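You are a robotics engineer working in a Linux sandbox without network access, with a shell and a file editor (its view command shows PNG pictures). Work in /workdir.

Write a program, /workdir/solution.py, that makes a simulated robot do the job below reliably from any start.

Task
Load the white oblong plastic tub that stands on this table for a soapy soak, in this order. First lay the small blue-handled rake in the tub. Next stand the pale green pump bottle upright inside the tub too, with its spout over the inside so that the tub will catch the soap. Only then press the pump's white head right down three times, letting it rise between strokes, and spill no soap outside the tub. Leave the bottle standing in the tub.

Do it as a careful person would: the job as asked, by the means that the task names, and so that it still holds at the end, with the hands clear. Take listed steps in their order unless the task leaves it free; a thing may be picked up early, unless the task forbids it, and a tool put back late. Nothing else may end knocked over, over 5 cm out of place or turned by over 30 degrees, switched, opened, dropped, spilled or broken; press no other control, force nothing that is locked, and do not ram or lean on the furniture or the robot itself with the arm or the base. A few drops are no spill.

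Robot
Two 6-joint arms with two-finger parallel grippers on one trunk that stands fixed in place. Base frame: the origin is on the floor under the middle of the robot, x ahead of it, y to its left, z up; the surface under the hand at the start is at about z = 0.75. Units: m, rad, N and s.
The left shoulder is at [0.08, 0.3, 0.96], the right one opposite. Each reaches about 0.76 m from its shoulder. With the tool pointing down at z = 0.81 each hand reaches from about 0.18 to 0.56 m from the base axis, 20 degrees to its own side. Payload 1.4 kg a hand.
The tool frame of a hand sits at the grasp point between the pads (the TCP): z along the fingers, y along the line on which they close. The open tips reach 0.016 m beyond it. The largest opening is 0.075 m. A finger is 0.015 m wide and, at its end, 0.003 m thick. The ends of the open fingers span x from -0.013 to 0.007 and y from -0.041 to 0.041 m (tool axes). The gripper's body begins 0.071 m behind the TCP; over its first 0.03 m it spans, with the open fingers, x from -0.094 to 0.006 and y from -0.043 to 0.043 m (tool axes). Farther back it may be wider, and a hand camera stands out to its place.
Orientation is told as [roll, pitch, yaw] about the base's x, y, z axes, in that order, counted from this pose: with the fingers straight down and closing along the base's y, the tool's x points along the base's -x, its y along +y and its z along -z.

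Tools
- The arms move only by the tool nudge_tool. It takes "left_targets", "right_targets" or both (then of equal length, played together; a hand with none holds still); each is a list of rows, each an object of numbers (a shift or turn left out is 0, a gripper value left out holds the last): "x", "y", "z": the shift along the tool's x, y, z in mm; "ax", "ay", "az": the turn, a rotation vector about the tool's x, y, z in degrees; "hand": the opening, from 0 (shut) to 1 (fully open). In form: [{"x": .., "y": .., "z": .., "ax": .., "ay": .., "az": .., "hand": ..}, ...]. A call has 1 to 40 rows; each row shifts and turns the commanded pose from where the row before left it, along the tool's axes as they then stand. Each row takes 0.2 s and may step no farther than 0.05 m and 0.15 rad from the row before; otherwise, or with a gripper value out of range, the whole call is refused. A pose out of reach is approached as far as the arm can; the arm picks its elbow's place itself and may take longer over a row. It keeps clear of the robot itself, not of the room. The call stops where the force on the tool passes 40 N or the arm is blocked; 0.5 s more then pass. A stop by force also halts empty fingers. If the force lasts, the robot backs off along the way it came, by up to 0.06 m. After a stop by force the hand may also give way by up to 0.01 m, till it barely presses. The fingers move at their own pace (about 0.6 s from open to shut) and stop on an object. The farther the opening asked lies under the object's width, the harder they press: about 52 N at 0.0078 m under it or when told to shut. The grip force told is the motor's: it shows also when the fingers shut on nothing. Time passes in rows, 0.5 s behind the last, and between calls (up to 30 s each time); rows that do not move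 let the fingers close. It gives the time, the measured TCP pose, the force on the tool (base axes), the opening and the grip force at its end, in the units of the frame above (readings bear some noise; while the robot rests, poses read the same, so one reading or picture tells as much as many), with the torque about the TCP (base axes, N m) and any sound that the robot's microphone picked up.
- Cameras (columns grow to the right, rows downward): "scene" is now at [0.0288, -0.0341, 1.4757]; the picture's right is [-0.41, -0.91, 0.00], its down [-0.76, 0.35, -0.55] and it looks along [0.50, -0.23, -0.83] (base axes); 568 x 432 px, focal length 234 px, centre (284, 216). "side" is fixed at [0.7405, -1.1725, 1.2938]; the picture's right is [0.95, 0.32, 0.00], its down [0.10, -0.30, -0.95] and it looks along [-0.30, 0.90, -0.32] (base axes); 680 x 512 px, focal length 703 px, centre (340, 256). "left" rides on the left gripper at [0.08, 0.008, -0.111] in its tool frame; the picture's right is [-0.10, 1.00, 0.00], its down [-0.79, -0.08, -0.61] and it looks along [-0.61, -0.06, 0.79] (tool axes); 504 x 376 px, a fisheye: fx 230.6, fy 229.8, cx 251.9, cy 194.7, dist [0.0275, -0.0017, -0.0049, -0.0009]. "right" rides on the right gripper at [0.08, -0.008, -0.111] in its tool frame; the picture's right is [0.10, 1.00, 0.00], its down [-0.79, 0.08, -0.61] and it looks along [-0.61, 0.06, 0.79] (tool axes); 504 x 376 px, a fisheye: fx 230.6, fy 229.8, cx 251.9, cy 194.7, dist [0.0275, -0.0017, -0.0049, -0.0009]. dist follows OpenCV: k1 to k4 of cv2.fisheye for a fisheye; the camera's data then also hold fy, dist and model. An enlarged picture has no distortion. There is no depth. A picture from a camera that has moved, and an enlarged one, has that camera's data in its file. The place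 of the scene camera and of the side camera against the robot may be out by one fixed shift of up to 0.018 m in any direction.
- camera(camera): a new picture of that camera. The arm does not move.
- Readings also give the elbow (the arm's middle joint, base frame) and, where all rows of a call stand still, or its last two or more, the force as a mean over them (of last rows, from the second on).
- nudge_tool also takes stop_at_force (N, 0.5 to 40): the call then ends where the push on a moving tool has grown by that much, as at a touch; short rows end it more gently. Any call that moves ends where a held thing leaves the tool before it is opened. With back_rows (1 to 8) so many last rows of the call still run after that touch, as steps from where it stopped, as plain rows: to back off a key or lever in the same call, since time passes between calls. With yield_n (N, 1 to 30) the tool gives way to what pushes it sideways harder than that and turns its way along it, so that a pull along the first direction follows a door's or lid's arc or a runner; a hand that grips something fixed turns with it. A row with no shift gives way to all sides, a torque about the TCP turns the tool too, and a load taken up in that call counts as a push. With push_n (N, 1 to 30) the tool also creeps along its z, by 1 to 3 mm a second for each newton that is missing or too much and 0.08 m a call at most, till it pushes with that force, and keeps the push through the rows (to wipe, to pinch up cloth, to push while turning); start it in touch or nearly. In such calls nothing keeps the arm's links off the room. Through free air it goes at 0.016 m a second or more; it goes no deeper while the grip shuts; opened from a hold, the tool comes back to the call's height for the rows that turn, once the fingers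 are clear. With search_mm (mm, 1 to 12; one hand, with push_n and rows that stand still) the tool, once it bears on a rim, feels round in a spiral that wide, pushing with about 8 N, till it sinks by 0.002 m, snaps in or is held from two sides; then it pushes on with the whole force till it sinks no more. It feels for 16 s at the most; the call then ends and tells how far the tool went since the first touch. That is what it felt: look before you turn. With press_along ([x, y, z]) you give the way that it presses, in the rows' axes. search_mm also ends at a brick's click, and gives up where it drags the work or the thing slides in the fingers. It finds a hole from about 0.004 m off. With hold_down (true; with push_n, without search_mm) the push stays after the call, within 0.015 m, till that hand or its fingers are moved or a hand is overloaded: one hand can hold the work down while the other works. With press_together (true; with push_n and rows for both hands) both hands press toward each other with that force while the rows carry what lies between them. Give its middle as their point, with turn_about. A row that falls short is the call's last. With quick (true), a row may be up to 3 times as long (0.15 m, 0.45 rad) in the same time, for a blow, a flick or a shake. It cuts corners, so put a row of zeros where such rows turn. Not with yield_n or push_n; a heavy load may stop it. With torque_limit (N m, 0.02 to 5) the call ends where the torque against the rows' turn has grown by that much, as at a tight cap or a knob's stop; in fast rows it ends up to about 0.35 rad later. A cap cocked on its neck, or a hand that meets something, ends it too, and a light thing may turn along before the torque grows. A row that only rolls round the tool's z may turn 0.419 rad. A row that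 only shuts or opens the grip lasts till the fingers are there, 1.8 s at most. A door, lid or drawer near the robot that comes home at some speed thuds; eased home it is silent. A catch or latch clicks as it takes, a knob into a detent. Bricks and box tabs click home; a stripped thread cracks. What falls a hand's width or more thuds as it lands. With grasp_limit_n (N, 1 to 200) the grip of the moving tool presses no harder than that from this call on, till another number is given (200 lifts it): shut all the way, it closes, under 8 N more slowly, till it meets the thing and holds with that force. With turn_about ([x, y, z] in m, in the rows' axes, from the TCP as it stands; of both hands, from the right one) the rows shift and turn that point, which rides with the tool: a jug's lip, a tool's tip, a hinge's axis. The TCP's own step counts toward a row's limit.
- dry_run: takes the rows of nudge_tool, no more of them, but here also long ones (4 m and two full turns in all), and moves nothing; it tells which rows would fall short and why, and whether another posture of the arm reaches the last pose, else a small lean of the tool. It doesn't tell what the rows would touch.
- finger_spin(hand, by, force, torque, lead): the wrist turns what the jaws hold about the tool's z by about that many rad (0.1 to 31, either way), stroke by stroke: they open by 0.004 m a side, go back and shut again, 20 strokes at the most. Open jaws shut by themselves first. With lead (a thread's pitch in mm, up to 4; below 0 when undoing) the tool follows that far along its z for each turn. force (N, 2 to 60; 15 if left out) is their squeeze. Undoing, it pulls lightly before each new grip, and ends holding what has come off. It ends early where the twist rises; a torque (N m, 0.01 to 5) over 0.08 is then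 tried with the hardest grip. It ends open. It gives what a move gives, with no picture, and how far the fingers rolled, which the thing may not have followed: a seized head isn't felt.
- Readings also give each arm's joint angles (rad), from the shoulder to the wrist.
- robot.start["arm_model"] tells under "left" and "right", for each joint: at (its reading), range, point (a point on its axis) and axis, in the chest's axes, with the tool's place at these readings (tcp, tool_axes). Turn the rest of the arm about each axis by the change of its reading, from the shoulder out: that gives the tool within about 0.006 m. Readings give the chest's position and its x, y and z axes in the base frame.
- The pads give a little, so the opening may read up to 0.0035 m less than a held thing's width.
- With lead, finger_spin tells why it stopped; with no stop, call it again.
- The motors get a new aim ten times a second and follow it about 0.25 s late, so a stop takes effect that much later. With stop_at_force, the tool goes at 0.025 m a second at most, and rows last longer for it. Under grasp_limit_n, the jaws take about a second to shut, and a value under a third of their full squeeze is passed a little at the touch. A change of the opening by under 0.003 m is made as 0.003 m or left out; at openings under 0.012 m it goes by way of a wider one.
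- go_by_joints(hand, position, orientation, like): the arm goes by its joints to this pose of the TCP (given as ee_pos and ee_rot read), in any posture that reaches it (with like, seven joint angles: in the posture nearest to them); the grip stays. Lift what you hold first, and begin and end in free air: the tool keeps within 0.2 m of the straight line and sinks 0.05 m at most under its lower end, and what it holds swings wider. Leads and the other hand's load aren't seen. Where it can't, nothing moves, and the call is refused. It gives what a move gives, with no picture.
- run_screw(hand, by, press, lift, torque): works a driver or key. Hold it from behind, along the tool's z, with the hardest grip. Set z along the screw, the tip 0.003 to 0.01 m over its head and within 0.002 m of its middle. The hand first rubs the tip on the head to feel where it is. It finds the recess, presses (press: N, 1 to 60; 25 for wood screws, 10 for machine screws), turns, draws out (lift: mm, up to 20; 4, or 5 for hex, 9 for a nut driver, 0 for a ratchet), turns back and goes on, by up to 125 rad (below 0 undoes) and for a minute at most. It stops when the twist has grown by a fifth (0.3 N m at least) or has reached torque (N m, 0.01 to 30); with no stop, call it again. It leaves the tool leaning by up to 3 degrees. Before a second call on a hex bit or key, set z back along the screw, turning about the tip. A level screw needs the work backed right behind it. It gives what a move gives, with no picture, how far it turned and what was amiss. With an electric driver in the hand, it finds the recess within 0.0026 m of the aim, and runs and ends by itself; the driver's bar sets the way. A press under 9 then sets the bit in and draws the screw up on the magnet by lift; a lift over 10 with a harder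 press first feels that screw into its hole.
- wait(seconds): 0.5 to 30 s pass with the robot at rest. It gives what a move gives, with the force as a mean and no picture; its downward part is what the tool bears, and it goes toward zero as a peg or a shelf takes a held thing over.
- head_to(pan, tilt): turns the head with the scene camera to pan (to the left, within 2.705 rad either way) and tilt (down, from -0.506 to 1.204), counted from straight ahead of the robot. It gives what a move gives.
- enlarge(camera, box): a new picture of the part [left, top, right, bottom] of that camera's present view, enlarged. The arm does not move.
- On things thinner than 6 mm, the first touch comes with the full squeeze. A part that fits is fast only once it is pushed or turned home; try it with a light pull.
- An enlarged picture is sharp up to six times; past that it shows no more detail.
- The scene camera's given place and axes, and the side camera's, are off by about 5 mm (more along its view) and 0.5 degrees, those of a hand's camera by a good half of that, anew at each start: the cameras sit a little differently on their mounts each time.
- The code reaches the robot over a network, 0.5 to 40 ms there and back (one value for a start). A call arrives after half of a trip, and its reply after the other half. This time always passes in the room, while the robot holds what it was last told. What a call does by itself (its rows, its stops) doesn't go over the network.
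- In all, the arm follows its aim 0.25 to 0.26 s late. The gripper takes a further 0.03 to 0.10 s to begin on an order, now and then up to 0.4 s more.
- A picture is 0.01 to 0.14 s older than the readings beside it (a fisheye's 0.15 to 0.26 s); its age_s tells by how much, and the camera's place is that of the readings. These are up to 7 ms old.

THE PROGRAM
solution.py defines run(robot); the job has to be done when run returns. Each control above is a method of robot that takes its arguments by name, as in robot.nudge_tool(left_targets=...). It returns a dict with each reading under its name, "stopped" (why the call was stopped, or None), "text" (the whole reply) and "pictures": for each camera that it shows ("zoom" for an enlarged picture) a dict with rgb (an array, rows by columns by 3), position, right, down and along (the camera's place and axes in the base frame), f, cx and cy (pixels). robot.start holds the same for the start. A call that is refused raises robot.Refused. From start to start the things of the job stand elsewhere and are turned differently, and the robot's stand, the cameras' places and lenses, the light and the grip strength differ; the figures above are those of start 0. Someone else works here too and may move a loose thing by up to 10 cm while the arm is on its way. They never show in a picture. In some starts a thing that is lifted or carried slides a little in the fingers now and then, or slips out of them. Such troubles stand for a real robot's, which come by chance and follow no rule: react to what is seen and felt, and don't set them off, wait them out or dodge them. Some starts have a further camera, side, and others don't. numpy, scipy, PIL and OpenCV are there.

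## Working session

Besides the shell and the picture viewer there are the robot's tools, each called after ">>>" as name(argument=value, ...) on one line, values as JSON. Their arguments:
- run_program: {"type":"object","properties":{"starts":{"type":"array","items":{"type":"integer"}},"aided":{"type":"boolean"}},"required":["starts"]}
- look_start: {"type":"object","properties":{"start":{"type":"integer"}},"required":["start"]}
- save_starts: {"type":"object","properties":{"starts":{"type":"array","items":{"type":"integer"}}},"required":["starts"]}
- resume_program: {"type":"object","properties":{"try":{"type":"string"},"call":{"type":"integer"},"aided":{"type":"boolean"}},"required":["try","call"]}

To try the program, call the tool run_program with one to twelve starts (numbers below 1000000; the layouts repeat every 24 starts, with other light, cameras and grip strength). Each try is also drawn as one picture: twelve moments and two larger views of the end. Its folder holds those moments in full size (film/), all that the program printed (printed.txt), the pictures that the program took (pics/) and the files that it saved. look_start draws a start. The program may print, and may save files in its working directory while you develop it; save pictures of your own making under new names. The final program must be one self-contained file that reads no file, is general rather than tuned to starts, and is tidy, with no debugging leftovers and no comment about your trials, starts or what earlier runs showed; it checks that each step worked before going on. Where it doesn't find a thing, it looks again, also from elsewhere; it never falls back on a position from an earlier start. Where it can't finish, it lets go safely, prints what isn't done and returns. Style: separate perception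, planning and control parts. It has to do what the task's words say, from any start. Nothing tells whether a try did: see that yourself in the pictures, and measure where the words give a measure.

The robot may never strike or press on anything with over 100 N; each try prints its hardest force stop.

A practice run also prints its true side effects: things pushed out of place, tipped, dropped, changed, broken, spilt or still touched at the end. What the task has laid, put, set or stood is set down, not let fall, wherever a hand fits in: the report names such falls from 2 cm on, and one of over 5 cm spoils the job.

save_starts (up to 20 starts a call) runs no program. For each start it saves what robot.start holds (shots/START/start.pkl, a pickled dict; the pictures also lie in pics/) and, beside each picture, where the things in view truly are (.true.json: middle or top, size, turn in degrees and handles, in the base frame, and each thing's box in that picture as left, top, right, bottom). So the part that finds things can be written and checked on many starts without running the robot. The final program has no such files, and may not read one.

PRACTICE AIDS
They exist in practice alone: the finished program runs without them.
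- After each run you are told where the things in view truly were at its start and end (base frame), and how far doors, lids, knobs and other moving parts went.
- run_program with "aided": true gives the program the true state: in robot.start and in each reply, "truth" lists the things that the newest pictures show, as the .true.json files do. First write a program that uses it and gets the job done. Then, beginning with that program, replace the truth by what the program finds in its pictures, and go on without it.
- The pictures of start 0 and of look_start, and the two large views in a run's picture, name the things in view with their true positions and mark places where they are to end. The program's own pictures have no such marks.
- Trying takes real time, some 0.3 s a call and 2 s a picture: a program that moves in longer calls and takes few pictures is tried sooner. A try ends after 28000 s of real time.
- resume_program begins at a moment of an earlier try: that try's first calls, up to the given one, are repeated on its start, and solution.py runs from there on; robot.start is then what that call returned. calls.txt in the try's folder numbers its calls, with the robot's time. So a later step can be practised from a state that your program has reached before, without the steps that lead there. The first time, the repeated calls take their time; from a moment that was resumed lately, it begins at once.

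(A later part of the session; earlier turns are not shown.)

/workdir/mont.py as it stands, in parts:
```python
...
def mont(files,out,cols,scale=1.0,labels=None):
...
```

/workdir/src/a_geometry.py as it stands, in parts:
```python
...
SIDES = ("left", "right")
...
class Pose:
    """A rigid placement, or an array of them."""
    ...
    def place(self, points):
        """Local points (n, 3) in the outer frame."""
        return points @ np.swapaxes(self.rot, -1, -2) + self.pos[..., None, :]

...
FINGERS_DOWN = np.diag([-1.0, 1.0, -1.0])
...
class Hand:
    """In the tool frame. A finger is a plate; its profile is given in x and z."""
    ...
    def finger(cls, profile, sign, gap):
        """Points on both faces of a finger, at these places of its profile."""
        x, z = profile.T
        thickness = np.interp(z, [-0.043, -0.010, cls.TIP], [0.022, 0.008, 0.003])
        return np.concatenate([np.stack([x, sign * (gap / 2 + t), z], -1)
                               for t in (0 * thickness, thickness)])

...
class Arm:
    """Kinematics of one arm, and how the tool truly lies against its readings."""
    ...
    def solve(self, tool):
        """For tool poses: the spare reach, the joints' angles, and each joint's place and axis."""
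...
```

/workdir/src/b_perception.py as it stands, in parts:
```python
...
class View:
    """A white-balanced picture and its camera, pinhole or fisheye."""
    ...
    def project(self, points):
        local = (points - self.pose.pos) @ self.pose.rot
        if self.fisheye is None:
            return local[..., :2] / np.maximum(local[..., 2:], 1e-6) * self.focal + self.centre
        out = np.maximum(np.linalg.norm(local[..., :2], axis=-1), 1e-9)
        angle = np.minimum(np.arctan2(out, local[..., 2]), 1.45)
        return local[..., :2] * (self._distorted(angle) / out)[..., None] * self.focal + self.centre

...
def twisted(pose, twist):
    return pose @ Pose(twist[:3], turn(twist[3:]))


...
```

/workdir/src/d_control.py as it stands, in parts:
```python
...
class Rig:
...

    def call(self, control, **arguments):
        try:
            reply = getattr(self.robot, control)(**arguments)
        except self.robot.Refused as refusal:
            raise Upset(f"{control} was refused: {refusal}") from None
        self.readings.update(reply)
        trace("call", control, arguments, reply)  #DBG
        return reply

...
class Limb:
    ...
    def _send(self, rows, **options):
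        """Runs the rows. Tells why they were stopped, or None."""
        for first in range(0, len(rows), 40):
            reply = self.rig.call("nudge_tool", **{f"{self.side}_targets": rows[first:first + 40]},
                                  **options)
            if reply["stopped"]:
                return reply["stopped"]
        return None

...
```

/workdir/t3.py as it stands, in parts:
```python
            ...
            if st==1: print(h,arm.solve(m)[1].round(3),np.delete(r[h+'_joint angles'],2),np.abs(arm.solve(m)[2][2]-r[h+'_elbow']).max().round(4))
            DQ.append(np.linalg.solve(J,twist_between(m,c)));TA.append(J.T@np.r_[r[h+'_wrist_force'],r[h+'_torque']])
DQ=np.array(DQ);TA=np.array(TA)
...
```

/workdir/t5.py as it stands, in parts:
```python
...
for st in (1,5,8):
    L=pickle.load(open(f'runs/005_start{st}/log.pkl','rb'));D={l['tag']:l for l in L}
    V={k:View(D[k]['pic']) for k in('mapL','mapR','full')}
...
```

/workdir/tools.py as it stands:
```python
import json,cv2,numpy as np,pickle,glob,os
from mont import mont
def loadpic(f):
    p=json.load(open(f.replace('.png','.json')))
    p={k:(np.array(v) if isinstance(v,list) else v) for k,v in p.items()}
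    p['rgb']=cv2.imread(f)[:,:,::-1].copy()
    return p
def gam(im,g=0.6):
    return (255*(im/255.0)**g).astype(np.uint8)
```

```bash
cd /workdir; wc -l src/*.py; cat runs/006_start1/notes.txt | cut -c1-200
```

```text
  381 src/a_geometry.py
  511 src/b_perception.py
   40 src/base0.py
  246 src/c_planning.py
   28 src/cam0.py
  160 src/d_control.py
  170 src/e_job.py
   29 src/exp1.py
   22 src/z_debug.py
 1587 total
[7 10.0]       truth g rake [0.366, 0.2, 0.757] -24.0 0 [0.75, 0.764]
[7 10.0]       truth bottle [0.489, 0.057, 0.813] 173.0 0 [0.75, 0.877]
[7 10.0]       truth ng tub [0.442, -0.165, 0.787] -124.0 0 [0.75, 0.825]
[12 10.0] survey {'tub': '(0.4342,-0.1507,0.7500 y56.4 t0.0)', 'bottle': '(0.4811,0.0728,0.7500 y82.9 t0.0)', 'rake': '(0.3357,0.2239,0.7500 y-23.4 t0.0)'}
[12 10.0] plan rake 2.1320393206660992 0 2 (0.0000,0.0000,0.0175 y180.0 t180.0)
[15 20.1]       truth g rake [0.366, 0.2, 0.757] -24.0 0 [0.75, 0.764]
[15 20.1]       truth bottle [0.489, 0.057, 0.813] 173.0 0 [0.75, 0.877]
[15 20.1]       truth ng tub [0.442, -0.165, 0.787] -124.0 0 [0.75, 0.825]
[15 20.1] look left True (np.int64(340), 384)
[15 20.1]   error [-15.1  19.3   4.1] [-0.5  0.9 -1.3] tool (0.3237,0.2413,0.8626 y158.4 t179.1)
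[15 20.1]   refit rake (0.3359,0.2239,0.7500 y-23.6 t0.0) 1.0 90 [ 0.2 -0.   0. ]
[18 23.3]       truth g rake [0.366, 0.2, 0.757] -24.0 0 [0.75, 0.764]
[18 23.3]       truth bottle [0.489, 0.057, 0.813] 173.0 0 [0.75, 0.877]
[18 23.3]       truth ng tub [0.442, -0.165, 0.787] -124.0 0 [0.75, 0.825]
[18 23.3] look left True (np.int64(225), 258)
[18 23.3]   error [-13.5  22.1   3.3] [-0.6  0.9 -1.6] tool (0.3412,0.2256,0.8047 y156.5 t179.7)
[18 23.3]   refit rake (0.3360,0.2239,0.7500 y-23.5 t0.0) 0.98 90 [ 0.2 -0.   0. ]
[19 25.9] at grasp (-0.0002,0.0008,-0.0015 y0.0 t0.3)
[20 27.2] gap 0.017
[22 28.6]       truth g rake [0.358, 0.201, 0.784] -24.0 1 [0.776, 0.793]
[22 28.6]       truth bottle [0.489, 0.057, 0.813] 173.0 0 [0.75, 0.877]
[22 28.6]       truth ng tub [0.442, -0.165, 0.787] -124.0 0 [0.75, 0.825]
[22 28.6] look left True (np.int64(243), 286)
[22 28.6]   error [-13.6  21.8   2.5] [-0.6  0.8 -1.6] tool (0.3295,0.2260,0.7967 y156.5 t179.0)
[22 28.6]   held (0.3287,0.2252,0.7759 y-23.5 t2.0) 1.0 37 [ 0.8 -0.8 -1.8 -0.   0.7 -0. ]
[23 33.1] place (0.3450,0.0600,0.7500 y60.0 t0.0) 0.04
[24 33.1]       truth g rake [0.373, 0.056, 0.805] 59.0 3 [0.795, 0.815]
[24 33.1]       truth bottle [0.489, 0.057, 0.813] 173.0 0 [0.75, 0.877]
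[24 33.1]       truth ng tub [0.442, -0.165, 0.787] -124.0 0 [0.75, 0.825]
[24 33.1] look left True (np.int64(87), 125)
[24 33.1]   error [-8.4 16.9 -1.2] [-1.8 -0.9 -1.5] tool (0.3530,0.0542,0.8155 y-120.2 t177.4)
[24 33.1]   held (0.3543,0.0539,0.7941 y59.9 t3.2) 1.0 39 [-0.5 -0.3 -0.7 -0.  -1.5  0.1]
[28 36.4]       truth g rake [0.367, 0.059, 0.788] 59.0 2 [0.78, 0.797]
[28 36.4]       truth bottle [0.489, 0.057, 0.813] 173.0 0 [0.75, 0.877]
[28 36.4]       truth ng tub [0.442, -0.165, 0.787] -124.0 0 [0.75, 0.825]
[28 36.4] look left True (np.int64(76), 120)
[28 36.4]   error [-9.7 15.8 -1.3] [-1.8 -1.  -1.4] tool (0.3467,0.0585,0.7993 y-120.3 t178.6)
[28 36.4]   held (0.3480,0.0568,0.7784 y59.8 t1.4) 1.0 39 [ 0.  -0.2  0.5 -0.   0.5 -0. ]
[30 39.0] down False (0.3449,0.0593,0.7473 y60.1 t0.2) [-0.1  0.3  2.4]
[33 42.0]       truth g rake [0.364, 0.063, 0.757] 59.0 0 [0.75, 0.764]
[33 42.0]       truth bottle [0.489, 0.057, 0.813] 173.0 0 [0.75, 0.877]
[33 42.0]       truth ng tub [0.442, -0.165, 0.787] -124.0 0 [0.75, 0.825]
[33 42.0] look left True (np.int64(83), 119)
[33 42.0]   error [-9.1 15.9 -0.9] [-1.6 -1.  -1.5] tool (0.3407,0.0649,0.8452 y-120.0 t178.7)
[33 42.0]   refit rake (0.3441,0.0593,0.7500 y59.6 t0.0) 1.0 92 [-0.9 -0.7  0. ]
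[35 47.1]       truth g rake [0.364, 0.063, 0.757] 59.0 0 [0.75, 0.764]
[35 47.1]       truth bottle [0.489, 0.057, 0.813] 173.0 0 [0.75, 0.877]
[35 47.1]       truth ng tub [0.442, -0.165, 0.787] -124.0 0 [0.75, 0.825]
[40 47.1] survey {'tub': '(0.4342,-0.1507,0.7500 y56.4 t0.0)', 'bottle': '(0.4812,0.0728,0.7500 y82.9 t0.0)', 'rake': '(0.3440,0.0593,0.7500 y59.5 t0.0)'}
[40 47.1] plan rake 0.13203932066609927 1 3 (-0.0028,0.0000,0.0185 y180.0 t170.0)
[43 58.7]       truth g rake [0.364, 0.063, 0.757] 59.0 0 [0.75, 0.764]
[43 58.7]       truth bottle [0.489, 0.057, 0.813] 173.0 0 [0.75, 0.877]
[43 58.7]       truth ng tub [0.442, -0.165, 0.787] -124.0 0 [0.75, 0.825]
[43 58.7] look right True (np.int64(90), 114)
[43 58.7]   error [-9.9 15.6  3.3] [-1.1 -0.9 -4.2] tool (0.3336,0.0724,0.8626 y-116.5 t169.0)
[43 58.7]   refit rake (0.3444,0.0595,0.7500 y59.7 t0.0) 1.0 90 [0.4 0.2 0. ]
[46 61.7]       truth g rake [0.364, 0.063, 0.757] 59.0 0 [0.75, 0.764]
[46 61.7]       truth bottle [0.489, 0.057, 0.813] 173.0 0 [0.75, 0.877]
[46 61.7]       truth ng tub [0.442, -0.165, 0.787] -124.0 0 [0.75, 0.825]
[46 61.7] look right True (np.int64(28), 53)
[46 61.7]   error [-10.6  15.3   3.3] [-0.7 -0.8 -4.4] tool (0.3425,0.0568,0.8029 y-120.3 t169.9)
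[46 61.7]   refit rake (0.3441,0.0593,0.7500 y59.8 t0.0) 0.96 85 [-0.3 -0.2  0. ]
[51 67.8] at grasp (-0.0010,0.0011,-0.0025 y-0.2 t0.3)
[52 69.1] gap 0.017
[54 70.4]       truth g rake [0.355, 0.055, 0.762] 59.0 3 [0.751, 0.772]
[54 70.4]       truth bottle [0.489, 0.057, 0.813] 173.0 0 [0.75, 0.877]
[54 70.4]       truth ng tub [0.442, -0.165, 0.787] -124.0 0 [0.75, 0.825]
[54 70.4] look right False (np.int64(11), 49)
[54 70.4]   error [-10.6  15.3   3.3] [-0.7 -0.8 -4.4] tool (0.3352,0.0509,0.7790 y-120.1 t172.4)
[54 70.4]   held (0.3348,0.0534,0.7541 y59.6 t2.0) 1.0 38 [ 1.8  3.1 -3.7  0.  -1.  -0.4]
[55 75.5] place (0.4475,-0.1307,0.7530 y56.4 t0.0) 0.095
[56 75.5]       truth g rake [0.468, -0.13, 0.873] 56.0 1 [0.865, 0.88]
[56 75.5]       truth bottle [0.489, 0.057, 0.813] 173.0 0 [0.75, 0.877]
[56 75.5]       truth ng tub [0.442, -0.165, 0.787] -124.0 0 [0.75, 0.825]
[56 75.5] look right True (np.int64(123), 139)
[56 75.5]   error [-6.4 14.9  4.5] [ 0.2 -1.1 -4.3] tool (0.4499,-0.1344,0.8870 y-123.6 t169.3)
[56 75.5]   held (0.4520,-0.1293,0.8593 y56.0 t3.0) 1.0 39 [ 2.1  0.6 -2.9  0.  -1.4  0.2]
[56 75.5]   refit tub (0.4357,-0.1498,0.7500 y56.4 t0.0) 0.93 89 [1.5 0.9 0. ]
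[59 78.5]       truth g rake [0.47, -0.129, 0.791] 56.0 2 [0.782, 0.8]
[59 78.5]       truth bottle [0.489, 0.057, 0.813] 173.0 0 [0.75, 0.877]
[59 78.5]       truth ng tub [0.442, -0.165, 0.787] -124.0 0 [0.75, 0.825]
[59 78.5] look right True (np.int64(73), 89)
[59 78.5]   error [-7.3 16.5  3.3] [ 0.5 -1.2 -4.1] tool (0.4509,-0.1310,0.8047 y-123.6 t171.2)
[59 78.5]   held (0.4521,-0.1261,0.7770 y56.3 t0.8) 1.0 38 [ 0.2 -0.   0.1 -0.   0.   0.1]
[61 80.9] down False (0.4479,-0.1306,0.7513 y56.5 t0.2) [-0.8  0.7  1.7]
[64 83.9]       truth g rake [0.466, -0.133, 0.761] 56.0 0 [0.754, 0.768]
[64 83.9]       truth bottle [0.489, 0.057, 0.813] 173.0 0 [0.75, 0.877]
[64 83.9]       truth ng tub [0.442, -0.165, 0.787] -124.0 0 [0.75, 0.825]
[64 83.9] look right True (np.int64(97), 106)
[64 83.9]   error [-6.  14.7  3.2] [ 0.3 -1.1 -4.2] tool (0.4461,-0.1383,0.8509 y-123.5 t173.2)
[64 83.9]   refit rake (0.4482,-0.1347,0.7530 y57.0 t0.0) 0.97 90 [-0.8 -4.9  0. ]
[66 89.0]       truth g rake [0.466, -0.133, 0.761] 56.0 0 [0.754, 0.768]
[66 89.0]       truth bottle [0.489, 0.057, 0.813] 173.0 0 [0.75, 0.877]
[71 89.0] survey {'tub': '(0.4342,-0.1507,0.7500 y56.4 t0.0)', 'bottle': '(0.4812,0.0728,0.7500 y83.0 t0.0)', 'rake': '(0.4479,-0.1357,0.7530 y56.4 t0.0)'}
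[71 89.0] plan bottle 1.0886221192025518 1 4 (-0.0040,0.0007,0.1261 y170.0 t145.0)
[74 97.8]       truth g rake [0.466, -0.133, 0.761] 56.0 0 [0.754, 0.768]
[74 97.8]       truth bottle [0.489, 0.057, 0.813] 173.0 0 [0.75, 0.877]
[74 97.8]       truth ng tub [0.442, -0.165, 0.787] -124.0 0 [0.75, 0.825]
[74 97.8] look right True (np.int64(163), 182)
[74 97.8]   error [-8.3 12.4  4.7] [ 0.1 -1.  -4.3] tool (0.4660,0.0213,0.9448 y-106.3 t144.9)
[74 97.8]   refit bottle (0.4803,0.0731,0.7500 y82.2 t0.0) 0.94 115 [-0.9  0.4  0. ]
[77 100.7]       truth g rake [0.466, -0.133, 0.761] 56.0 0 [0.754, 0.768]
[77 100.7]       truth bottle [0.489, 0.057, 0.813] 173.0 0 [0.75, 0.877]
[77 100.7]       truth ng tub [0.442, -0.165, 0.787] -124.0 0 [0.75, 0.825]
[77 100.7] look right True (np.int64(162), 182)
[77 100.7]   error [-8.1 13.   4. ] [ 0.1 -0.9 -4.2] tool (0.4710,0.0496,0.9003 y-108.0 t145.7)
[77 100.7]   refit bottle (0.4803,0.0730,0.7500 y82.4 t0.0) 0.95 113 [ 0.  -0.1  0. ]
[80 105.0] at grasp (-0.0000,-0.0003,0.0007 y0.3 t0.1)
[81 106.3] gap 0.0312
[83 107.6]       truth g rake [0.466, -0.133, 0.761] 56.0 0 [0.754, 0.768]
[83 107.6]       truth bottle [0.478, 0.049, 0.828] 171.0 3 [0.763, 0.894]
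[83 107.6]       truth ng tub [0.442, -0.165, 0.787] -124.0 0 [0.75, 0.825]
[83 107.6] look right True (np.int64(143), 155)
[83 107.6]   error [-8.5 12.9  3.2] [ 0.1 -0.7 -4.2] tool (0.4711,0.0630,0.8948 y-109.1 t148.1)
[83 107.6]   held (0.4662,0.0622,0.7649 y81.6 t2.7) 0.98 105 [ 1.5 -0.1 -4.4 -0.3 -1.  -0.7]
[84 112.8] place (0.3944,-0.2107,0.7530 y56.4 t0.0) 0.095
[85 112.8]       truth g rake [0.466, -0.133, 0.761] 56.0 0 [0.754, 0.768]
[85 112.8]       truth bottle [0.394, -0.224, 0.905] 146.0 2 [0.841, 0.97]
[85 112.8]       truth ng tub [0.442, -0.165, 0.787] -124.0 0 [0.75, 0.825]
[85 112.8] look right True (np.int64(94), 116)
[85 112.8]   error [-8.3 11.4  6. ] [-0.  -1.  -4.5] tool (0.3888,-0.2139,0.9714 y-134.7 t146.4)
[85 112.8]   held (0.3867,-0.2080,0.8408 y56.6 t2.1) 0.96 107 [ 1.4  0.5 -0.8  0.1 -1.   0.5]
[85 112.8]   refit tub (0.4345,-0.1493,0.7500 y57.0 t0.0) 0.6 133 [0.3 1.4 0. ]
[89 116.9]       truth g rake [0.466, -0.133, 0.761] 56.0 0 [0.754, 0.768]
[89 116.9]       truth bottle [0.41, -0.222, 0.848] 146.0 1 [0.784, 0.912]
[89 116.9]       truth ng tub [0.442, -0.165, 0.787] -124.0 0 [0.75, 0.825]
[89 116.9] look right True (np.int64(105), 123)
[89 116.9]   error [-7.8 10.4  6.2] [ 0.2 -1.1 -4.4] tool (0.4017,-0.2098,0.9137 y-132.4 t145.9)
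[89 116.9]   held (0.4051,-0.2067,0.7830 y56.9 t1.6) 0.98 108 [ 0.7  0.2  0.1  0.  -0.5 -0.3]
[91 119.5] down False (0.4003,-0.2079,0.7549 y56.9 t0.8) [-2.2  0.  -0.4]
[94 122.5]       truth g rake [0.467, -0.133, 0.761] 56.0 0 [0.754, 0.768]
[94 122.5]       truth bottle [0.403, -0.225, 0.817] 145.0 0 [0.754, 0.881]
[94 122.5]       truth ng tub [0.442, -0.165, 0.787] -124.0 0 [0.75, 0.825]
[94 122.5] look right True (np.int64(99), 123)
[94 122.5]   error [-7.1 11.2  6.7] [ 0.1 -1.2 -4.6] tool (0.3668,-0.2430,0.9445 y-131.9 t147.1)
[94 122.5]   refit bottle (0.3967,-0.2111,0.7530 y54.9 t0.0) 0.94 87 [ 1.3 -1.4  0. ]
[96 126.7]       truth g rake [0.467, -0.133, 0.761] 56.0 0 [0.754, 0.768]
[96 126.7]       truth bottle [0.403, -0.225, 0.817] 145.0 0 [0.754, 0.881]
[96 126.7]       truth ng tub [0.442, -0.165, 0.787] -124.0 0 [0.75, 0.825]
[101 126.7] survey {'tub': '(0.4343,-0.1508,0.7500 y56.5 t0.0)', 'bottle': '(0.3980,-0.2129,0.7530 y55.5 t0.0)', 'rake': '(0.4479,-0.1356,0.7530 y56.4 t0.0)'}
[104 132.8]       truth g rake [0.467, -0.133, 0.761] 56.0 0 [0.754, 0.768]
[104 132.8]       truth bottle [0.403, -0.225, 0.817] 145.0 0 [0.754, 0.881]
[104 132.8]       truth ng tub [0.442, -0.165, 0.787] -124.0 0 [0.75, 0.825]
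[104 132.8] look right True (np.int64(277), 301)
[104 132.8]   error [-8.4 11.8  5.3] [-0.8 -1.4 -3.9] tool (0.4029,-0.2156,0.9764 y-166.9 t168.2)
[104 132.8]   refit bottle (0.3967,-0.2118,0.7530 y57.4 t0.0) 0.71 107 [-1.3  1.1  0. ]
[109 137.2]       truth g rake [0.467, -0.133, 0.761] 56.0 0 [0.754, 0.768]
[109 137.2]       truth bottle [0.403, -0.225, 0.817] 145.0 0 [0.754, 0.881]
[109 137.2]       truth ng tub [0.442, -0.165, 0.787] -124.0 0 [0.75, 0.825]
[109 137.2] look right True (np.int64(300), 329)
[109 137.2]   error [-8.1 11.7  5. ] [-0.8 -1.3 -3.9] tool (0.4008,-0.2108,0.9512 y-165.3 t169.2)
[109 137.2]   refit bottle (0.3970,-0.2120,0.7530 y57.7 t0.0) 0.67 106 [ 0.3 -0.1  0. ]
[114 142.3] press 0 [-0.3 -0.9  4.5] [0.1 0.1 0.1] [4.1 0.9 1.1]
[115 143.2] press 1 [-0.3 -1.2  2.8] [0.1 0.  0.1] [2.9 1.5 2.8]
[116 144.1] press 2 [-0.1 -1.  -0.4] [ 0.1 -0.1  0.1] [4.9 0.9 4.7]
[117 145.0] press 3 [-0.3 -1.1 -1.2] [ 0.1 -0.7  0.1] [4.2 2.1 5.8]
[118 145.9] press 4 [-0.4 -0.9 -3.2] [ 0.1 -0.7  0.1] [4.7 1.5 6.6]
[119 146.9] press 5 [-0.2 -0.9 -4.4] [ 0.1 -0.7  0.1] [3.3 1.6 7.9]
[120 146.9]       truth g rake [0.467, -0.133, 0.761] 56.0 0 [0.754, 0.768]
[120 146.9]       truth bottle [0.403, -0.225, 0.817] 145.0 0 [0.754, 0.881]
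[120 146.9]       truth pump 0.0083
[120 146.9]       truth ng tub [0.442, -0.165, 0.787] -124.0 0 [0.75, 0.825]
[120 146.9] look right True (np.int64(294), 333)
[120 146.9]   error [-8.5 13.   5.6] [-0.7 -1.4 -4.1] tool (0.4001,-0.2106,0.9372 y-165.2 t168.2)
[123 150.3] press 0 [0.9 0.4 6.6] [ 0.2 -0.5 -0.1] [-1.5  0.3  1. ]
[124 151.2] press 1 [2.1 1.1 3.7] [ 0.2 -0.7 -0.1] [ 1.4 -0.3  2.8]
[125 152.1] press 2 [2.1 1.  1.6] [ 0.2 -0.7 -0.1] [ 1.4 -0.1  5.3]
[126 153.0] press 3 [2.1 1.1 0. ] [ 0.2 -0.7 -0.1] [0.8 0.3 5.3]
[127 153.9] press 4 [ 2.3  0.7 -2. ] [ 0.2 -0.8 -0.1] [-0.8 -0.3  7.1]
[128 154.9] press 5 [ 2.4  0.8 -3.2] [ 0.2 -0.8 -0.1] [-0.3 -0.2  7.5]
[129 155.8] press 6 [ 2.6  0.8 -5.2] [ 0.2 -0.9 -0.1] [1.4 0.1 9.7]
[130 156.7] press 7 [ 2.3  1.5 -7.9] [ 0.2 -1.1 -0.1] [ 1.7 -0.1 10.5]
[131 157.6] press 8 [ 2.6  1.  -9.2] [ 0.2 -1.2 -0.1] [ 3.3  0.9 13. ]
[132 157.6]       truth g rake [0.467, -0.133, 0.761] 56.0 0 [0.754, 0.768]
[132 157.6]       truth bottle [0.404, -0.225, 0.817] 145.0 0 [0.754, 0.881]
[132 157.6]       truth pump 0.013
[132 157.6]       truth ng tub [0.442, -0.165, 0.787] -124.0 0 [0.75, 0.825]
[132 157.6] look right True (np.int64(300), 333)
[132 157.6]   error [-8.4 13.   5.8] [-0.7 -1.4 -4.1] tool (0.4034,-0.2099,0.9321 y-165.2 t167.8)
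[136 162.2] press 0 [-1.   0.8  3.8] [-0.4  0.4  0. ] [3.  0.7 2.4]
[137 163.1] press 1 [-1.   0.5  1.2] [-0.4  0.4  0.1] [3.8 1.3 3.9]
[138 164.0] press 2 [-1.1  0.5 -0.2] [-0.4  0.3  0.1] [3.5 1.2 5.3]
[139 164.9] press 3 [-1.1  0.6 -1.6] [-0.4 -0.1  0.1] [3.7 0.8 6.8]
[140 165.8] press 4 [-1.   0.8 -4.2] [-0.4 -0.1  0.1] [3.  1.6 8.1]
[141 166.8] press 5 [-1.   0.5 -5.5] [-0.4 -0.2  0.1] [3.2 2.2 9.9]
[142 167.7] press 6 [-1.   0.7 -6.5] [-0.3 -0.5  0.1] [ 3.3  1.2 10. ]
[143 168.6] press 7 [-0.7  0.6 -8.2] [-0.3 -0.6  0.1] [ 3.2  1.2 11.6]
[144 169.5] press 8 [-0.8  0.7 -9. ] [-0.2 -1.2  0.1] [ 2.5  1.9 13.6]
[145 170.4] press 9 [-0.7  0.7 -9.1] [-0.3 -1.3  0.1] [ 2.   1.  14.2]
[146 171.3] press 10 [-0.7  0.8 -9.3] [-0.4 -1.9  0.1] [ 0.4  0.3 16. ]
[147 172.3] press 11 [-0.3  0.5 -9.8] [-0.3 -2.3  0.1] [-0.2  0.7 18.4]
[148 172.3]       truth g rake [0.467, -0.133, 0.761] 56.0 0 [0.754, 0.768]
[148 172.3]       truth bottle [0.405, -0.225, 0.817] 145.0 0 [0.754, 0.881]
[148 172.3]       truth pump 0.013
[148 172.3]       truth ng tub [0.443, -0.165, 0.787] -124.0 0 [0.75, 0.825]
[148 172.3] look right True (np.int64(299), 337)
[148 172.3]   error [-8.7 13.3  6.6] [-0.7 -1.5 -4.1] tool (0.4001,-0.2102,0.9321 y-165.4 t166.7)
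[152 178.7]       truth g rake [0.467, -0.133, 0.761] 56.0 0 [0.754, 0.768]
[152 178.7]       truth bottle [0.405, -0.225, 0.817] 145.0 0 [0.754, 0.881]
[152 178.7]       truth ng tub [0.443, -0.165, 0.787] -124.0 0 [0.75, 0.825]
[157 178.7] survey {'tub': '(0.4350,-0.1507,0.7500 y56.5 t0.0)', 'bottle': '(0.3997,-0.2126,0.7530 y55.8 t0.0)', 'rake': '(0.4485,-0.1355,0.7530 y56.7 t0.0)'}
```

View /workdir/runs/006_start1/film.png

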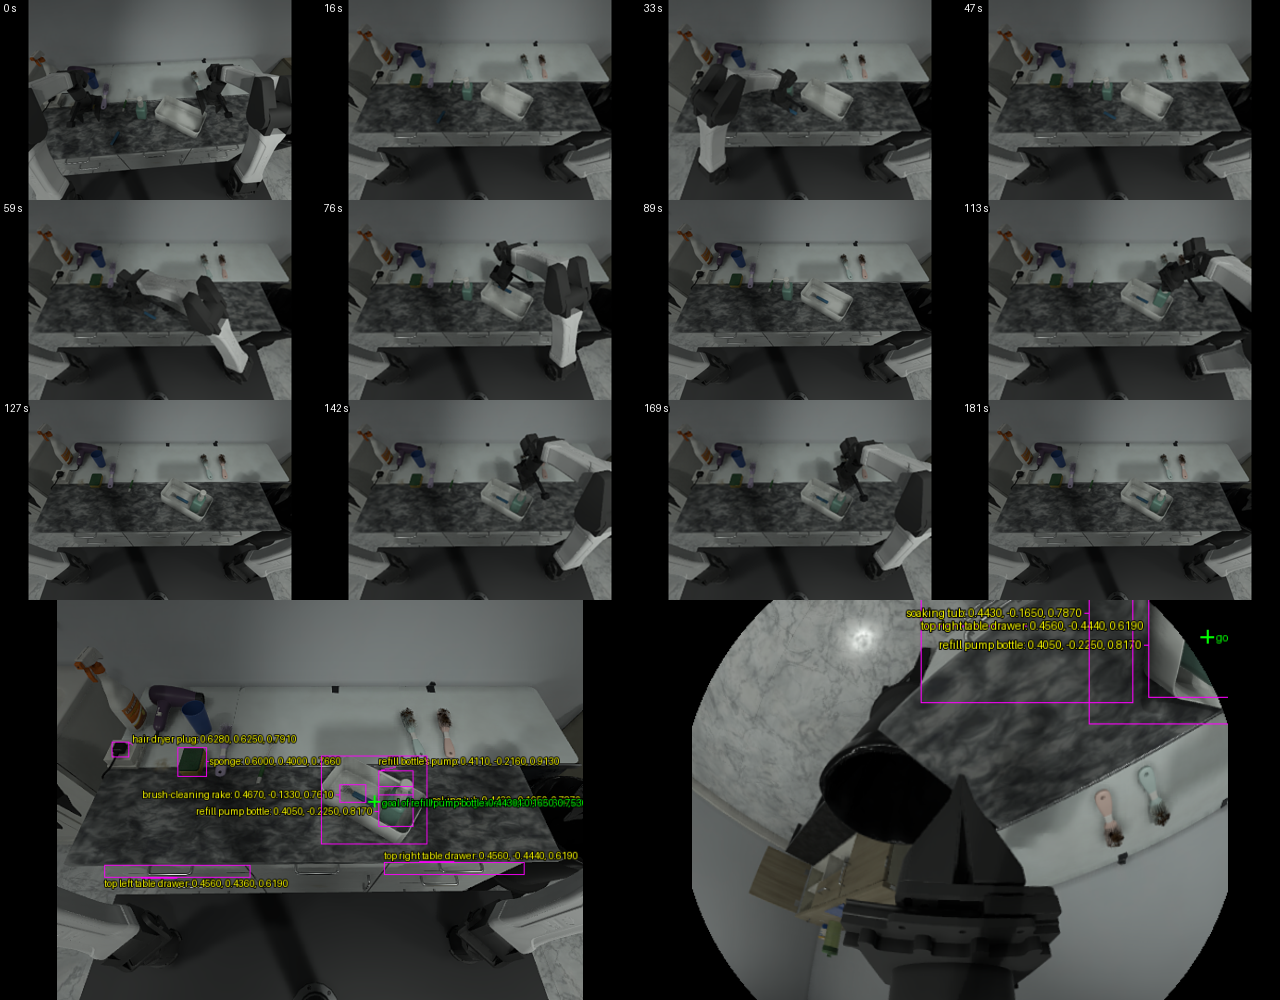

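```bash
cd /workdir; cat > t7.py <<'E'
from dev import *
import sys
def tool_of(r,side): return Pose(r[side+'_ee_pos'],Rotation.from_euler('xyz',r[side+'_ee_rot']).as_matrix()@FINGERS_DOWN)
L=pickle.load(open(sys.argv[1]+'/log.pkl','rb'))
st=int(sys.argv[1].split('start')[1]);S=pickle.load(open(f'shots/{st}/start.pkl','rb'))
cmd={s:tool_of(S,s) for s in SIDES};A={s:Arm(s) for s in SIDES};prev={s:A[s].solve(cmd[s])[1] for s in SIDES}
np.set_printoptions(suppress=True,linewidth=200)
for l in L:
    if l['kind']!='call' or l['control']!='nudge_tool': continue
    for s in SIDES:
        rows=l['arguments'].get(s+'_targets')
        if not rows: continue
        q0=A[s].solve(cmd[s])[1];qs=[q0]
        for r in rows:
            cmd[s]=twisted(cmd[s],np.array([r.get(k,0) for k in('x','y','z','ax','ay','az')])*np.repeat([1e-3,np.pi/180],3));qs.append(A[s].solve(cmd[s])[1])
        m=tool_of(l['reply'],s);sp,qc,_,_=A[s].solve(cmd[s]);qm=A[s].solve(m)[1]
        d=qs[-1]-qs[max(0,len(qs)-4)]
        print(l['n'],s[0],len(rows),'err',((m.pos-cmd[s].pos)*1000).round(0),'q',((qm-qc)*1000).round(0),'dir',(d*1000).round(0),f'sp{sp:.3f}',l['reply'][s+'_wrist_force'])
E
python t7.py runs/006_start1 | head -75
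```

```text
1 l 4 err [-2.  2. -6.] q [  4.   4.  21. -13.   0.   2.] dir [   0.  -13. -220.  233.    0.    0.] sp0.074 [4.9, -0.7, 0.0]
2 r 4 err [ 1.  0. -6.] q [ 0. 15.  2. -6. -0.  0.] dir [  -0.  -14. -218.  232.    0.   -0.] sp0.074 [0.3, -1.8, -1.9]
5 l 10 err [ 1.  1. -3.] q [-3. 17. -9.  3.  5.  5.] dir [185. -69.  83. -62.  -2.  -5.] sp0.124 [2.8, 1.0, 1.0]
6 r 11 err [-1. -1. -4.] q [-1.  9.  3. -3. -5. -3.] dir [-182.  -33.   39.  -53.    2.    4.] sp0.126 [2.5, -3.2, 1.2]
13 l 2 err [ 1.  1. -3.] q [-2. 17. -8.  3.  4.  4.] dir [0. 0. 0. 0. 0. 0.] sp0.124 [1.6, -0.4, -0.9]
14 l 16 err [ 1. -2.  4.] q [ -0. -14.  -2.   1.  -5.  -3.] dir [   3.  141.   56. -197.   -0.    3.] sp0.179 [-0.3, -1.3, 1.3]
16 l 3 err [-1.  1.  1.] q [  2. -10.   8.  -0.   2.  -0.] dir [-35.  82. -69.  -3. -14.  -1.] sp0.165 [-2.5, 2.0, 1.2]
17 l 5 err [3. 0. 5.] q [  2. -12.  -9.  12.   3.   1.] dir [ -1.  53.  31. -90.  -3.  -2.] sp0.179 [3.2, 1.3, 0.9]
19 l 4 err [4. 1. 7.] q [  3. -20.  -4.  11.   6.   3.] dir [ -6.  59.  31. -87.  -2.  -6.] sp0.189 [1.3, 0.9, 4.7]
20 l 2 err [4. 0. 7.] q [  4. -19.  -8.  13.   1.   4.] dir [0. 0. 0. 0. 0. 0.] sp0.189 [0.0, -0.1, 4.1]
21 l 4 err [-4.  3. -5.] q [  3.   5.  17. -12.   2.   3.] dir [  0. -65. -29.  94.  -0.   0.] sp0.181 [0.8, 0.1, -2.0]
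23 l 16 err [0. 2. 3.] q [  4. -14.  10.  -5.  -2.   9.] dir [  -9.  127. -209.   82.    0.   -9.] sp0.133 [-3.0, 2.9, 0.1]
25 l 2 err [-3.  0. -5.] q [-7. 12. -0.  4.  8. -2.] dir [ 26. -29.  79. -55. -55.  22.] sp0.147 [3.0, -3.4, -1.3]
26 l 2 err [-1.  1. -4.] q [-2. 10.  2. -3.  5.  1.] dir [ 12. -25.  10.  -8. -10.  11.] sp0.149 [6.4, -4.6, -1.6]
27 l 3 err [ 2. -1.  3.] q [ 1. -9. -0. -3.  1.  5.] dir [ -5.  43.  23. -59.   3.  -3.] sp0.153 [-0.2, 0.0, 2.2]
29 l 3 err [ 2. -2.  5.] q [  0. -11.  -7.   8.  -1.   2.] dir [ -3.  42.  13. -33.  12.  -7.] sp0.155 [-1.1, 0.7, 2.6]
30 l 3 err [ 2. -2.  6.] q [ -1.  -9. -12.  14.  -3.  -1.] dir [  1.  33.  17. -52.   2.   2.] sp0.158 [-0.1, 0.3, 2.4]
31 l 2 err [ 3. -3.  5.] q [ -1. -10.  -7.   2.  -1.  -1.] dir [0. 0. 0. 0. 0. 0.] sp0.158 [0.8, -0.6, 2.6]
32 l 7 err [-2.  2. -6.] q [ 2. 11.  9. -9. -3.  3.] dir [  0. -48. -54. 104.   0.   1.] sp0.136 [0.1, -0.5, -1.8]
34 l 21 err [-2.  0. -0.] q [ 3.  4. -4.  9.  4. -1.] dir [185. -14.  18. -28. -37. 214.] sp0.125 [3.1, 1.8, 0.2]
41 r 2 err [-1. -0. -3.] q [-1.  5.  7. -4. -4. -4.] dir [0. 0. 0. 0. 0. 0.] sp0.126 [0.5, 0.5, -1.3]
42 r 25 err [-2. -0.  4.] q [  4. -11.   5.   4.  -1.   9.] dir [  -1.  229. -234.    5.    0.   -1.] sp0.056 [-4.4, -4.3, -0.9]
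44 r 3 err [0. 2. 6.] q [ 3. -9. -8.  6.  2. -9.] dir [-38.   3.  32. -16.  -5.  28.] sp0.060 [0.2, 0.2, 1.5]
45 r 5 err [1. 3. 6.] q [  2. -12.  -4.   3.   4.  -7.] dir [  0.  35.  48. -78.  -2.   9.] sp0.074 [1.1, 1.9, 2.1]
47 r 4 err [ 1.  3. 10.] q [  4. -22.  -2.   7.  -2.  -1.] dir [ -1.  42.  21. -61.   4.  -3.] sp0.079 [0.6, 1.4, 3.5]
48 r 2 err [ 1.  3. 13.] q [  2. -30.  -0.  11.  -0.   4.] dir [-1.  9. -2. -4.  6. -6.] sp0.078 [-0.9, -1.1, 4.8]
49 r 2 err [ 1.  4. 16.] q [  2. -36.  -4.  19.   2.   2.] dir [ 1.  8. -1. -4. -1. -5.] sp0.078 [0.4, 0.2, 4.7]
50 r 2 err [ 2.  4. 20.] q [  1. -43.  -5.  26.   4.  -0.] dir [-0.  6.  4. -9. -2.  2.] sp0.079 [1.3, 0.4, 7.5]
51 r 2 err [ 1.  5. 22.] q [  2. -47.  -8.  33.   9.  -2.] dir [ 1.  7.  1. -7. -2.  2.] sp0.079 [-2.2, -2.2, 9.2]
52 r 2 err [ 1.  6. 22.] q [  1. -50.  -4.  25.  15.   1.] dir [0. 0. 0. 0. 0. 0.] sp0.079 [-0.4, 0.8, 8.2]
53 r 4 err [ -6.  -3. -10.] q [ 1. 15. 16. -8. 12. -2.] dir [  1. -45. -31.  76.  -0.   1.] sp0.073 [0.6, -0.6, -1.4]
55 r 20 err [-4. -2.  2.] q [  2. -16.  17.   4.  -6.   2.] dir [   1.  149. -143.   -6.   -0.    1.] sp0.075 [-5.4, -2.4, 0.1]
57 r 2 err [-1. -1.  1.] q [  0. -11.  16.  -8.  -4.   2.] dir [  1.  58. -50.  46.   2.  -6.] sp0.068 [-5.7, -1.9, -0.7]
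58 r 6 err [2. 0. 6.] q [ -1. -13.  -3.   2.  -2.   3.] dir [  1.  43.  49. -88.  -1.   0.] sp0.089 [-0.8, -1.0, 0.9]
60 r 2 err [2. 2. 5.] q [ 3. -9. -6.  7. -4.  4.] dir [ -6.  23.  21. -29.   2.  -8.] sp0.092 [0.6, 0.5, 1.9]
61 r 3 err [1. 1. 7.] q [  4. -16.  -0.   8.  -8.   2.] dir [ -4.  21.  17. -42.   3.  -0.] sp0.094 [-0.8, 0.7, 1.7]
62 r 2 err [1. 1. 6.] q [  3. -16.   1.   5.  -7.   1.] dir [0. 0. 0. 0. 0. 0.] sp0.094 [-0.4, 1.1, 1.2]
63 r 7 err [-3. -1. -9.] q [ 4. 15. 11. -6. -8. -0.] dir [ -0. -31. -66.  97.   1.   0.] sp0.073 [-0.7, -0.6, -1.7]
65 r 21 err [ 1.  1. -2.] q [ 2. 10. -4.  3.  6. -4.] dir [-159.  -15.   23.  -18.  -18.   87.] sp0.114 [1.9, -3.7, 0.1]
72 r 2 err [ 1.  1. -2.] q [ 4.  9. -2.  2.  1.  2.] dir [0. 0. 0. 0. 0. 0.] sp0.114 [2.3, -1.9, 0.4]
73 r 23 err [2. 0. 2.] q [-2. -7.  5. -9.  2. -3.] dir [  13.  244. -292.   44.   -6.   13.] sp0.048 [-8.6, -5.2, -2.8]
75 r 2 err [ 0. -0.  4.] q [ -0. -11.   7.  -4.  -1.  -2.] dir [ 7. 12. -8. -3. -4. 27.] sp0.047 [-5.4, -3.5, -2.2]
76 r 5 err [-2. -3.  2.] q [ -3. -12.  10.   9.   4.  -7.] dir [ 16.  61. -24. -44.  -7.  15.] sp0.043 [-5.9, -4.0, -0.1]
78 r 4 err [-0. -3.  4.] q [ -5. -14.  12.   3.   4. -10.] dir [ 15.  57. -35. -38.  -9.  14.] sp0.038 [-4.1, -4.0, 0.1]
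79 r 2 err [ 2. -2.  5.] q [ -6. -13.   7.   0.   4. -12.] dir [3. 0. 3. 3. 0. 4.] sp0.039 [-1.5, -1.9, 0.6]
80 r 2 err [ 2. -2.  4.] q [ -6. -12.   7.  -4.   3.  -6.] dir [ 0. -1.  6.  3.  0.  1.] sp0.039 [-0.6, -1.3, 0.8]
81 r 2 err [ 2. -2.  4.] q [ -4. -13.  10.  -7.  -1.  -5.] dir [0. 0. 0. 0. 0. 0.] sp0.039 [-3.4, -2.9, 0.2]
82 r 4 err [ -6.  -9. -16.] q [-3.  6. 35. 10. -7. -7.] dir [  -0.   -0. -106.  106.    0.   -0.] sp0.026 [-6.2, -3.4, -4.4]
84 r 22 err [ -8.  -5. -12.] q [ -3.  26.  -0.  43. -18.  -2.] dir [ -18.  -17.  138. -122.    1.   -1.] sp0.167 [3.6, 1.2, -2.2]
86 r 2 err [-12.  -5. -17.] q [-8. 18. 25. 30. -5. -5.] dir [ 21.   7. -38.  15. -37.  -1.] sp0.160 [0.3, -0.9, -5.4]
87 r 2 err [-13.  -6. -17.] q [-9. 10. 34. 25. -3. -5.] dir [  5.   9. -27.  13. -11.   3.] sp0.155 [-2.0, -0.5, -6.0]
88 r 7 err [-11.  -4.  -7.] q [-5.  2. 10. 39. -1. -7.] dir [  1.  36.  64. -98.  -1.   1.] sp0.197 [1.4, -0.5, -1.2]
90 r 3 err [-10.  -3.  -8.] q [-4. 10.  6. 33. -5. -1.] dir [  2.  27.  45. -44.  -6.  -5.] sp0.206 [-0.6, -0.9, -0.9]
91 r 3 err [-7. -2. -3.] q [-2.  2. -3. 34. -4.  4.] dir [ -2.  14.  37. -49.   4.  -6.] sp0.214 [-2.2, 0.0, -0.4]
92 r 2 err [-2. -2. -1.] q [-2.  1. -2. 14. -6.  4.] dir [0. 0. 0. 0. 0. 0.] sp0.214 [0.5, -0.4, 0.1]
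93 r 7 err [ 0. -0. -6.] q [  2.  12.   9. -14.  -5.   3.] dir [-39. -59. -32. 117.  15. -40.] sp0.201 [2.3, 0.5, -1.5]
95 r 16 err [1. 3. 0.] q [ 7. -5.  5.  0.  3. -1.] dir [-137.   53.  -62.   63.  -22.   98.] sp0.115 [-3.4, 5.9, -3.0]
102 r 2 err [1. 2. 0.] q [ 7. -6.  5. -3. -1.  0.] dir [0. 0. 0. 0. 0. 0.] sp0.115 [-0.6, 0.3, -0.2]
103 r 13 err [ 2. -1.  7.] q [ -5.  -5. -19.  14.   3.  -2.] dir [131.  15.  32. -46.  -0.  -2.] sp0.095 [-0.4, -1.0, 1.7]
105 r 3 err [ 1. -2.  5.] q [ -9.  -5. -12.  11.   6.  -3.] dir [ 25.  10.  80. -77. -23.  -1.] sp0.107 [-1.2, 0.0, 0.8]
106 r 2 err [ 1. -1.  3.] q [-7. -3. -8.  8.  7. -3.] dir [ 4. -1. -5.  2. -4.  1.] sp0.106 [-0.6, -0.7, 0.9]
107 r 2 err [-0. -1.  1.] q [-5. -0. -4.  6.  8. -3.] dir [-2. -3. -4.  2. -1. -0.] sp0.106 [-3.2, -0.8, -0.6]
108 r 2 err [-0. -1. -0.] q [-3.  2. -1.  2.  4. -2.] dir [-2. -3. -4.  2. -1. -0.] sp0.105 [0.6, -0.5, 0.4]
110 r 2 err [ 2. -0.  2.] q [ -2.   4. -15.  10.   2.  -2.] dir [ -2.  -2.  20. -21.   4.  -1.] sp0.108 [2.3, -0.4, 1.8]
111 r 2 err [ 1. -0. -0.] q [-1.  6. -6.  1.  0. -1.] dir [-1. -2. 14. -8.  2. -0.] sp0.110 [3.5, 0.4, 1.8]
112 r 2 err [ 1. -0. -3.] q [-0.  7.  0. -6. -2. -2.] dir [-0. -2. -9.  9.  2. -0.] sp0.109 [-1.4, -1.1, -1.1]
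113 r 2 err [ 1. -1. -4.] q [-2.  8.  4. -9. -2. -1.] dir [-1. -1. -7.  7.  2.  1.] sp0.108 [-0.7, 0.3, -2.0]
114 r 2 err [ 1. -1. -0.] q [-2.  6. -8.  5. -2. -2.] dir [  0.   1.  14. -15.  -0.   0.] sp0.110 [4.1, 0.9, 1.1]
115 r 2 err [ 1. -1.  2.] q [ -3.   3. -13.  11.  -2.  -3.] dir [  0.   2.  14. -15.  -0.   0.] sp0.112 [2.9, 1.5, 2.8]
116 r 2 err [ 1. -1.  3.] q [ -3.   3. -16.  13.  -2.  -2.] dir [  0.   2.  13. -15.  -0.   0.] sp0.114 [4.9, 0.9, 4.7]
117 r 2 err [ 1. -1.  6.] q [ -3. -10. -11.  11.  -3.  -2.] dir [  0.   2.  13. -15.  -0.   0.] sp0.116 [4.2, 2.1, 5.8]
118 r 2 err [ 1. -1.  8.] q [ -2. -13. -16.  17.  -3.  -2.] dir [  0.   2.  13. -15.  -0.   0.] sp0.119 [4.7, 1.5, 6.6]
119 r 2 err [ 1. -1. 11.] q [ -2. -14. -26.  28.  -3.  -2.] dir [  0.   2.  13. -15.  -0.   0.] sp0.121 [3.3, 1.6, 7.9]
121 r 3 err [-2. -1.  0.] q [-1. -9. 11. -3. -3. -1.] dir [ -0. -11. -81.  92.   0.  -0.] sp0.108 [-3.9, -0.5, -2.4]
122 r 2 err [-3. -1.  1.] q [  0. -14.  15.  -1.  -5.  -1.] dir [ -4.  18. -10.  -3.   3.  -2.] sp0.106 [-4.0, -1.2, -0.8]
```

```bash
cd /workdir; cat > t8.py <<'E'
from dev import *
def tool_of(r,side): return Pose(r[side+'_ee_pos'],Rotation.from_euler('xyz',r[side+'_ee_rot']).as_matrix()@FINGERS_DOWN)
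ims=[]
def add(pic,r,s):
    v=View(pic);t=tool_of(r,s)
    im=cv2.resize(gam(np.clip(v.rgb,0,255)[150:330,130:374,::-1],0.5),None,fx=3,fy=3,interpolation=cv2.INTER_CUBIC)
    for sg in(-1,1):
        for u in v.project(t.place(Hand.finger(np.array([[.007,.016],[-.006,.016],[.007,0],[.007,-.02],[.007,-.04],[-.0275,-.0045],[-.049,-.025]]),sg,r[s+'_finger_gap']))):
            cv2.circle(im,tuple(((u+0.5-[130,150])*3).astype(int)),2,(0,255,0),-1)
    ims.append(im)
for st in (2,3):
    S=pickle.load(open(f'shots/{st}/start.pkl','rb'));add(S['pictures']['right'],S,'right')
L=pickle.load(open(f'runs/005_start1/log.pkl','rb'));P=[l for l in L if l['tag']=='pose']
for i in (8,15): add(P[i]['pic'],P[i]['read'],P[i]['cam'])
mont(ims,'v/a.png',2)
E
python t8.py
```

```text
(no output)
```

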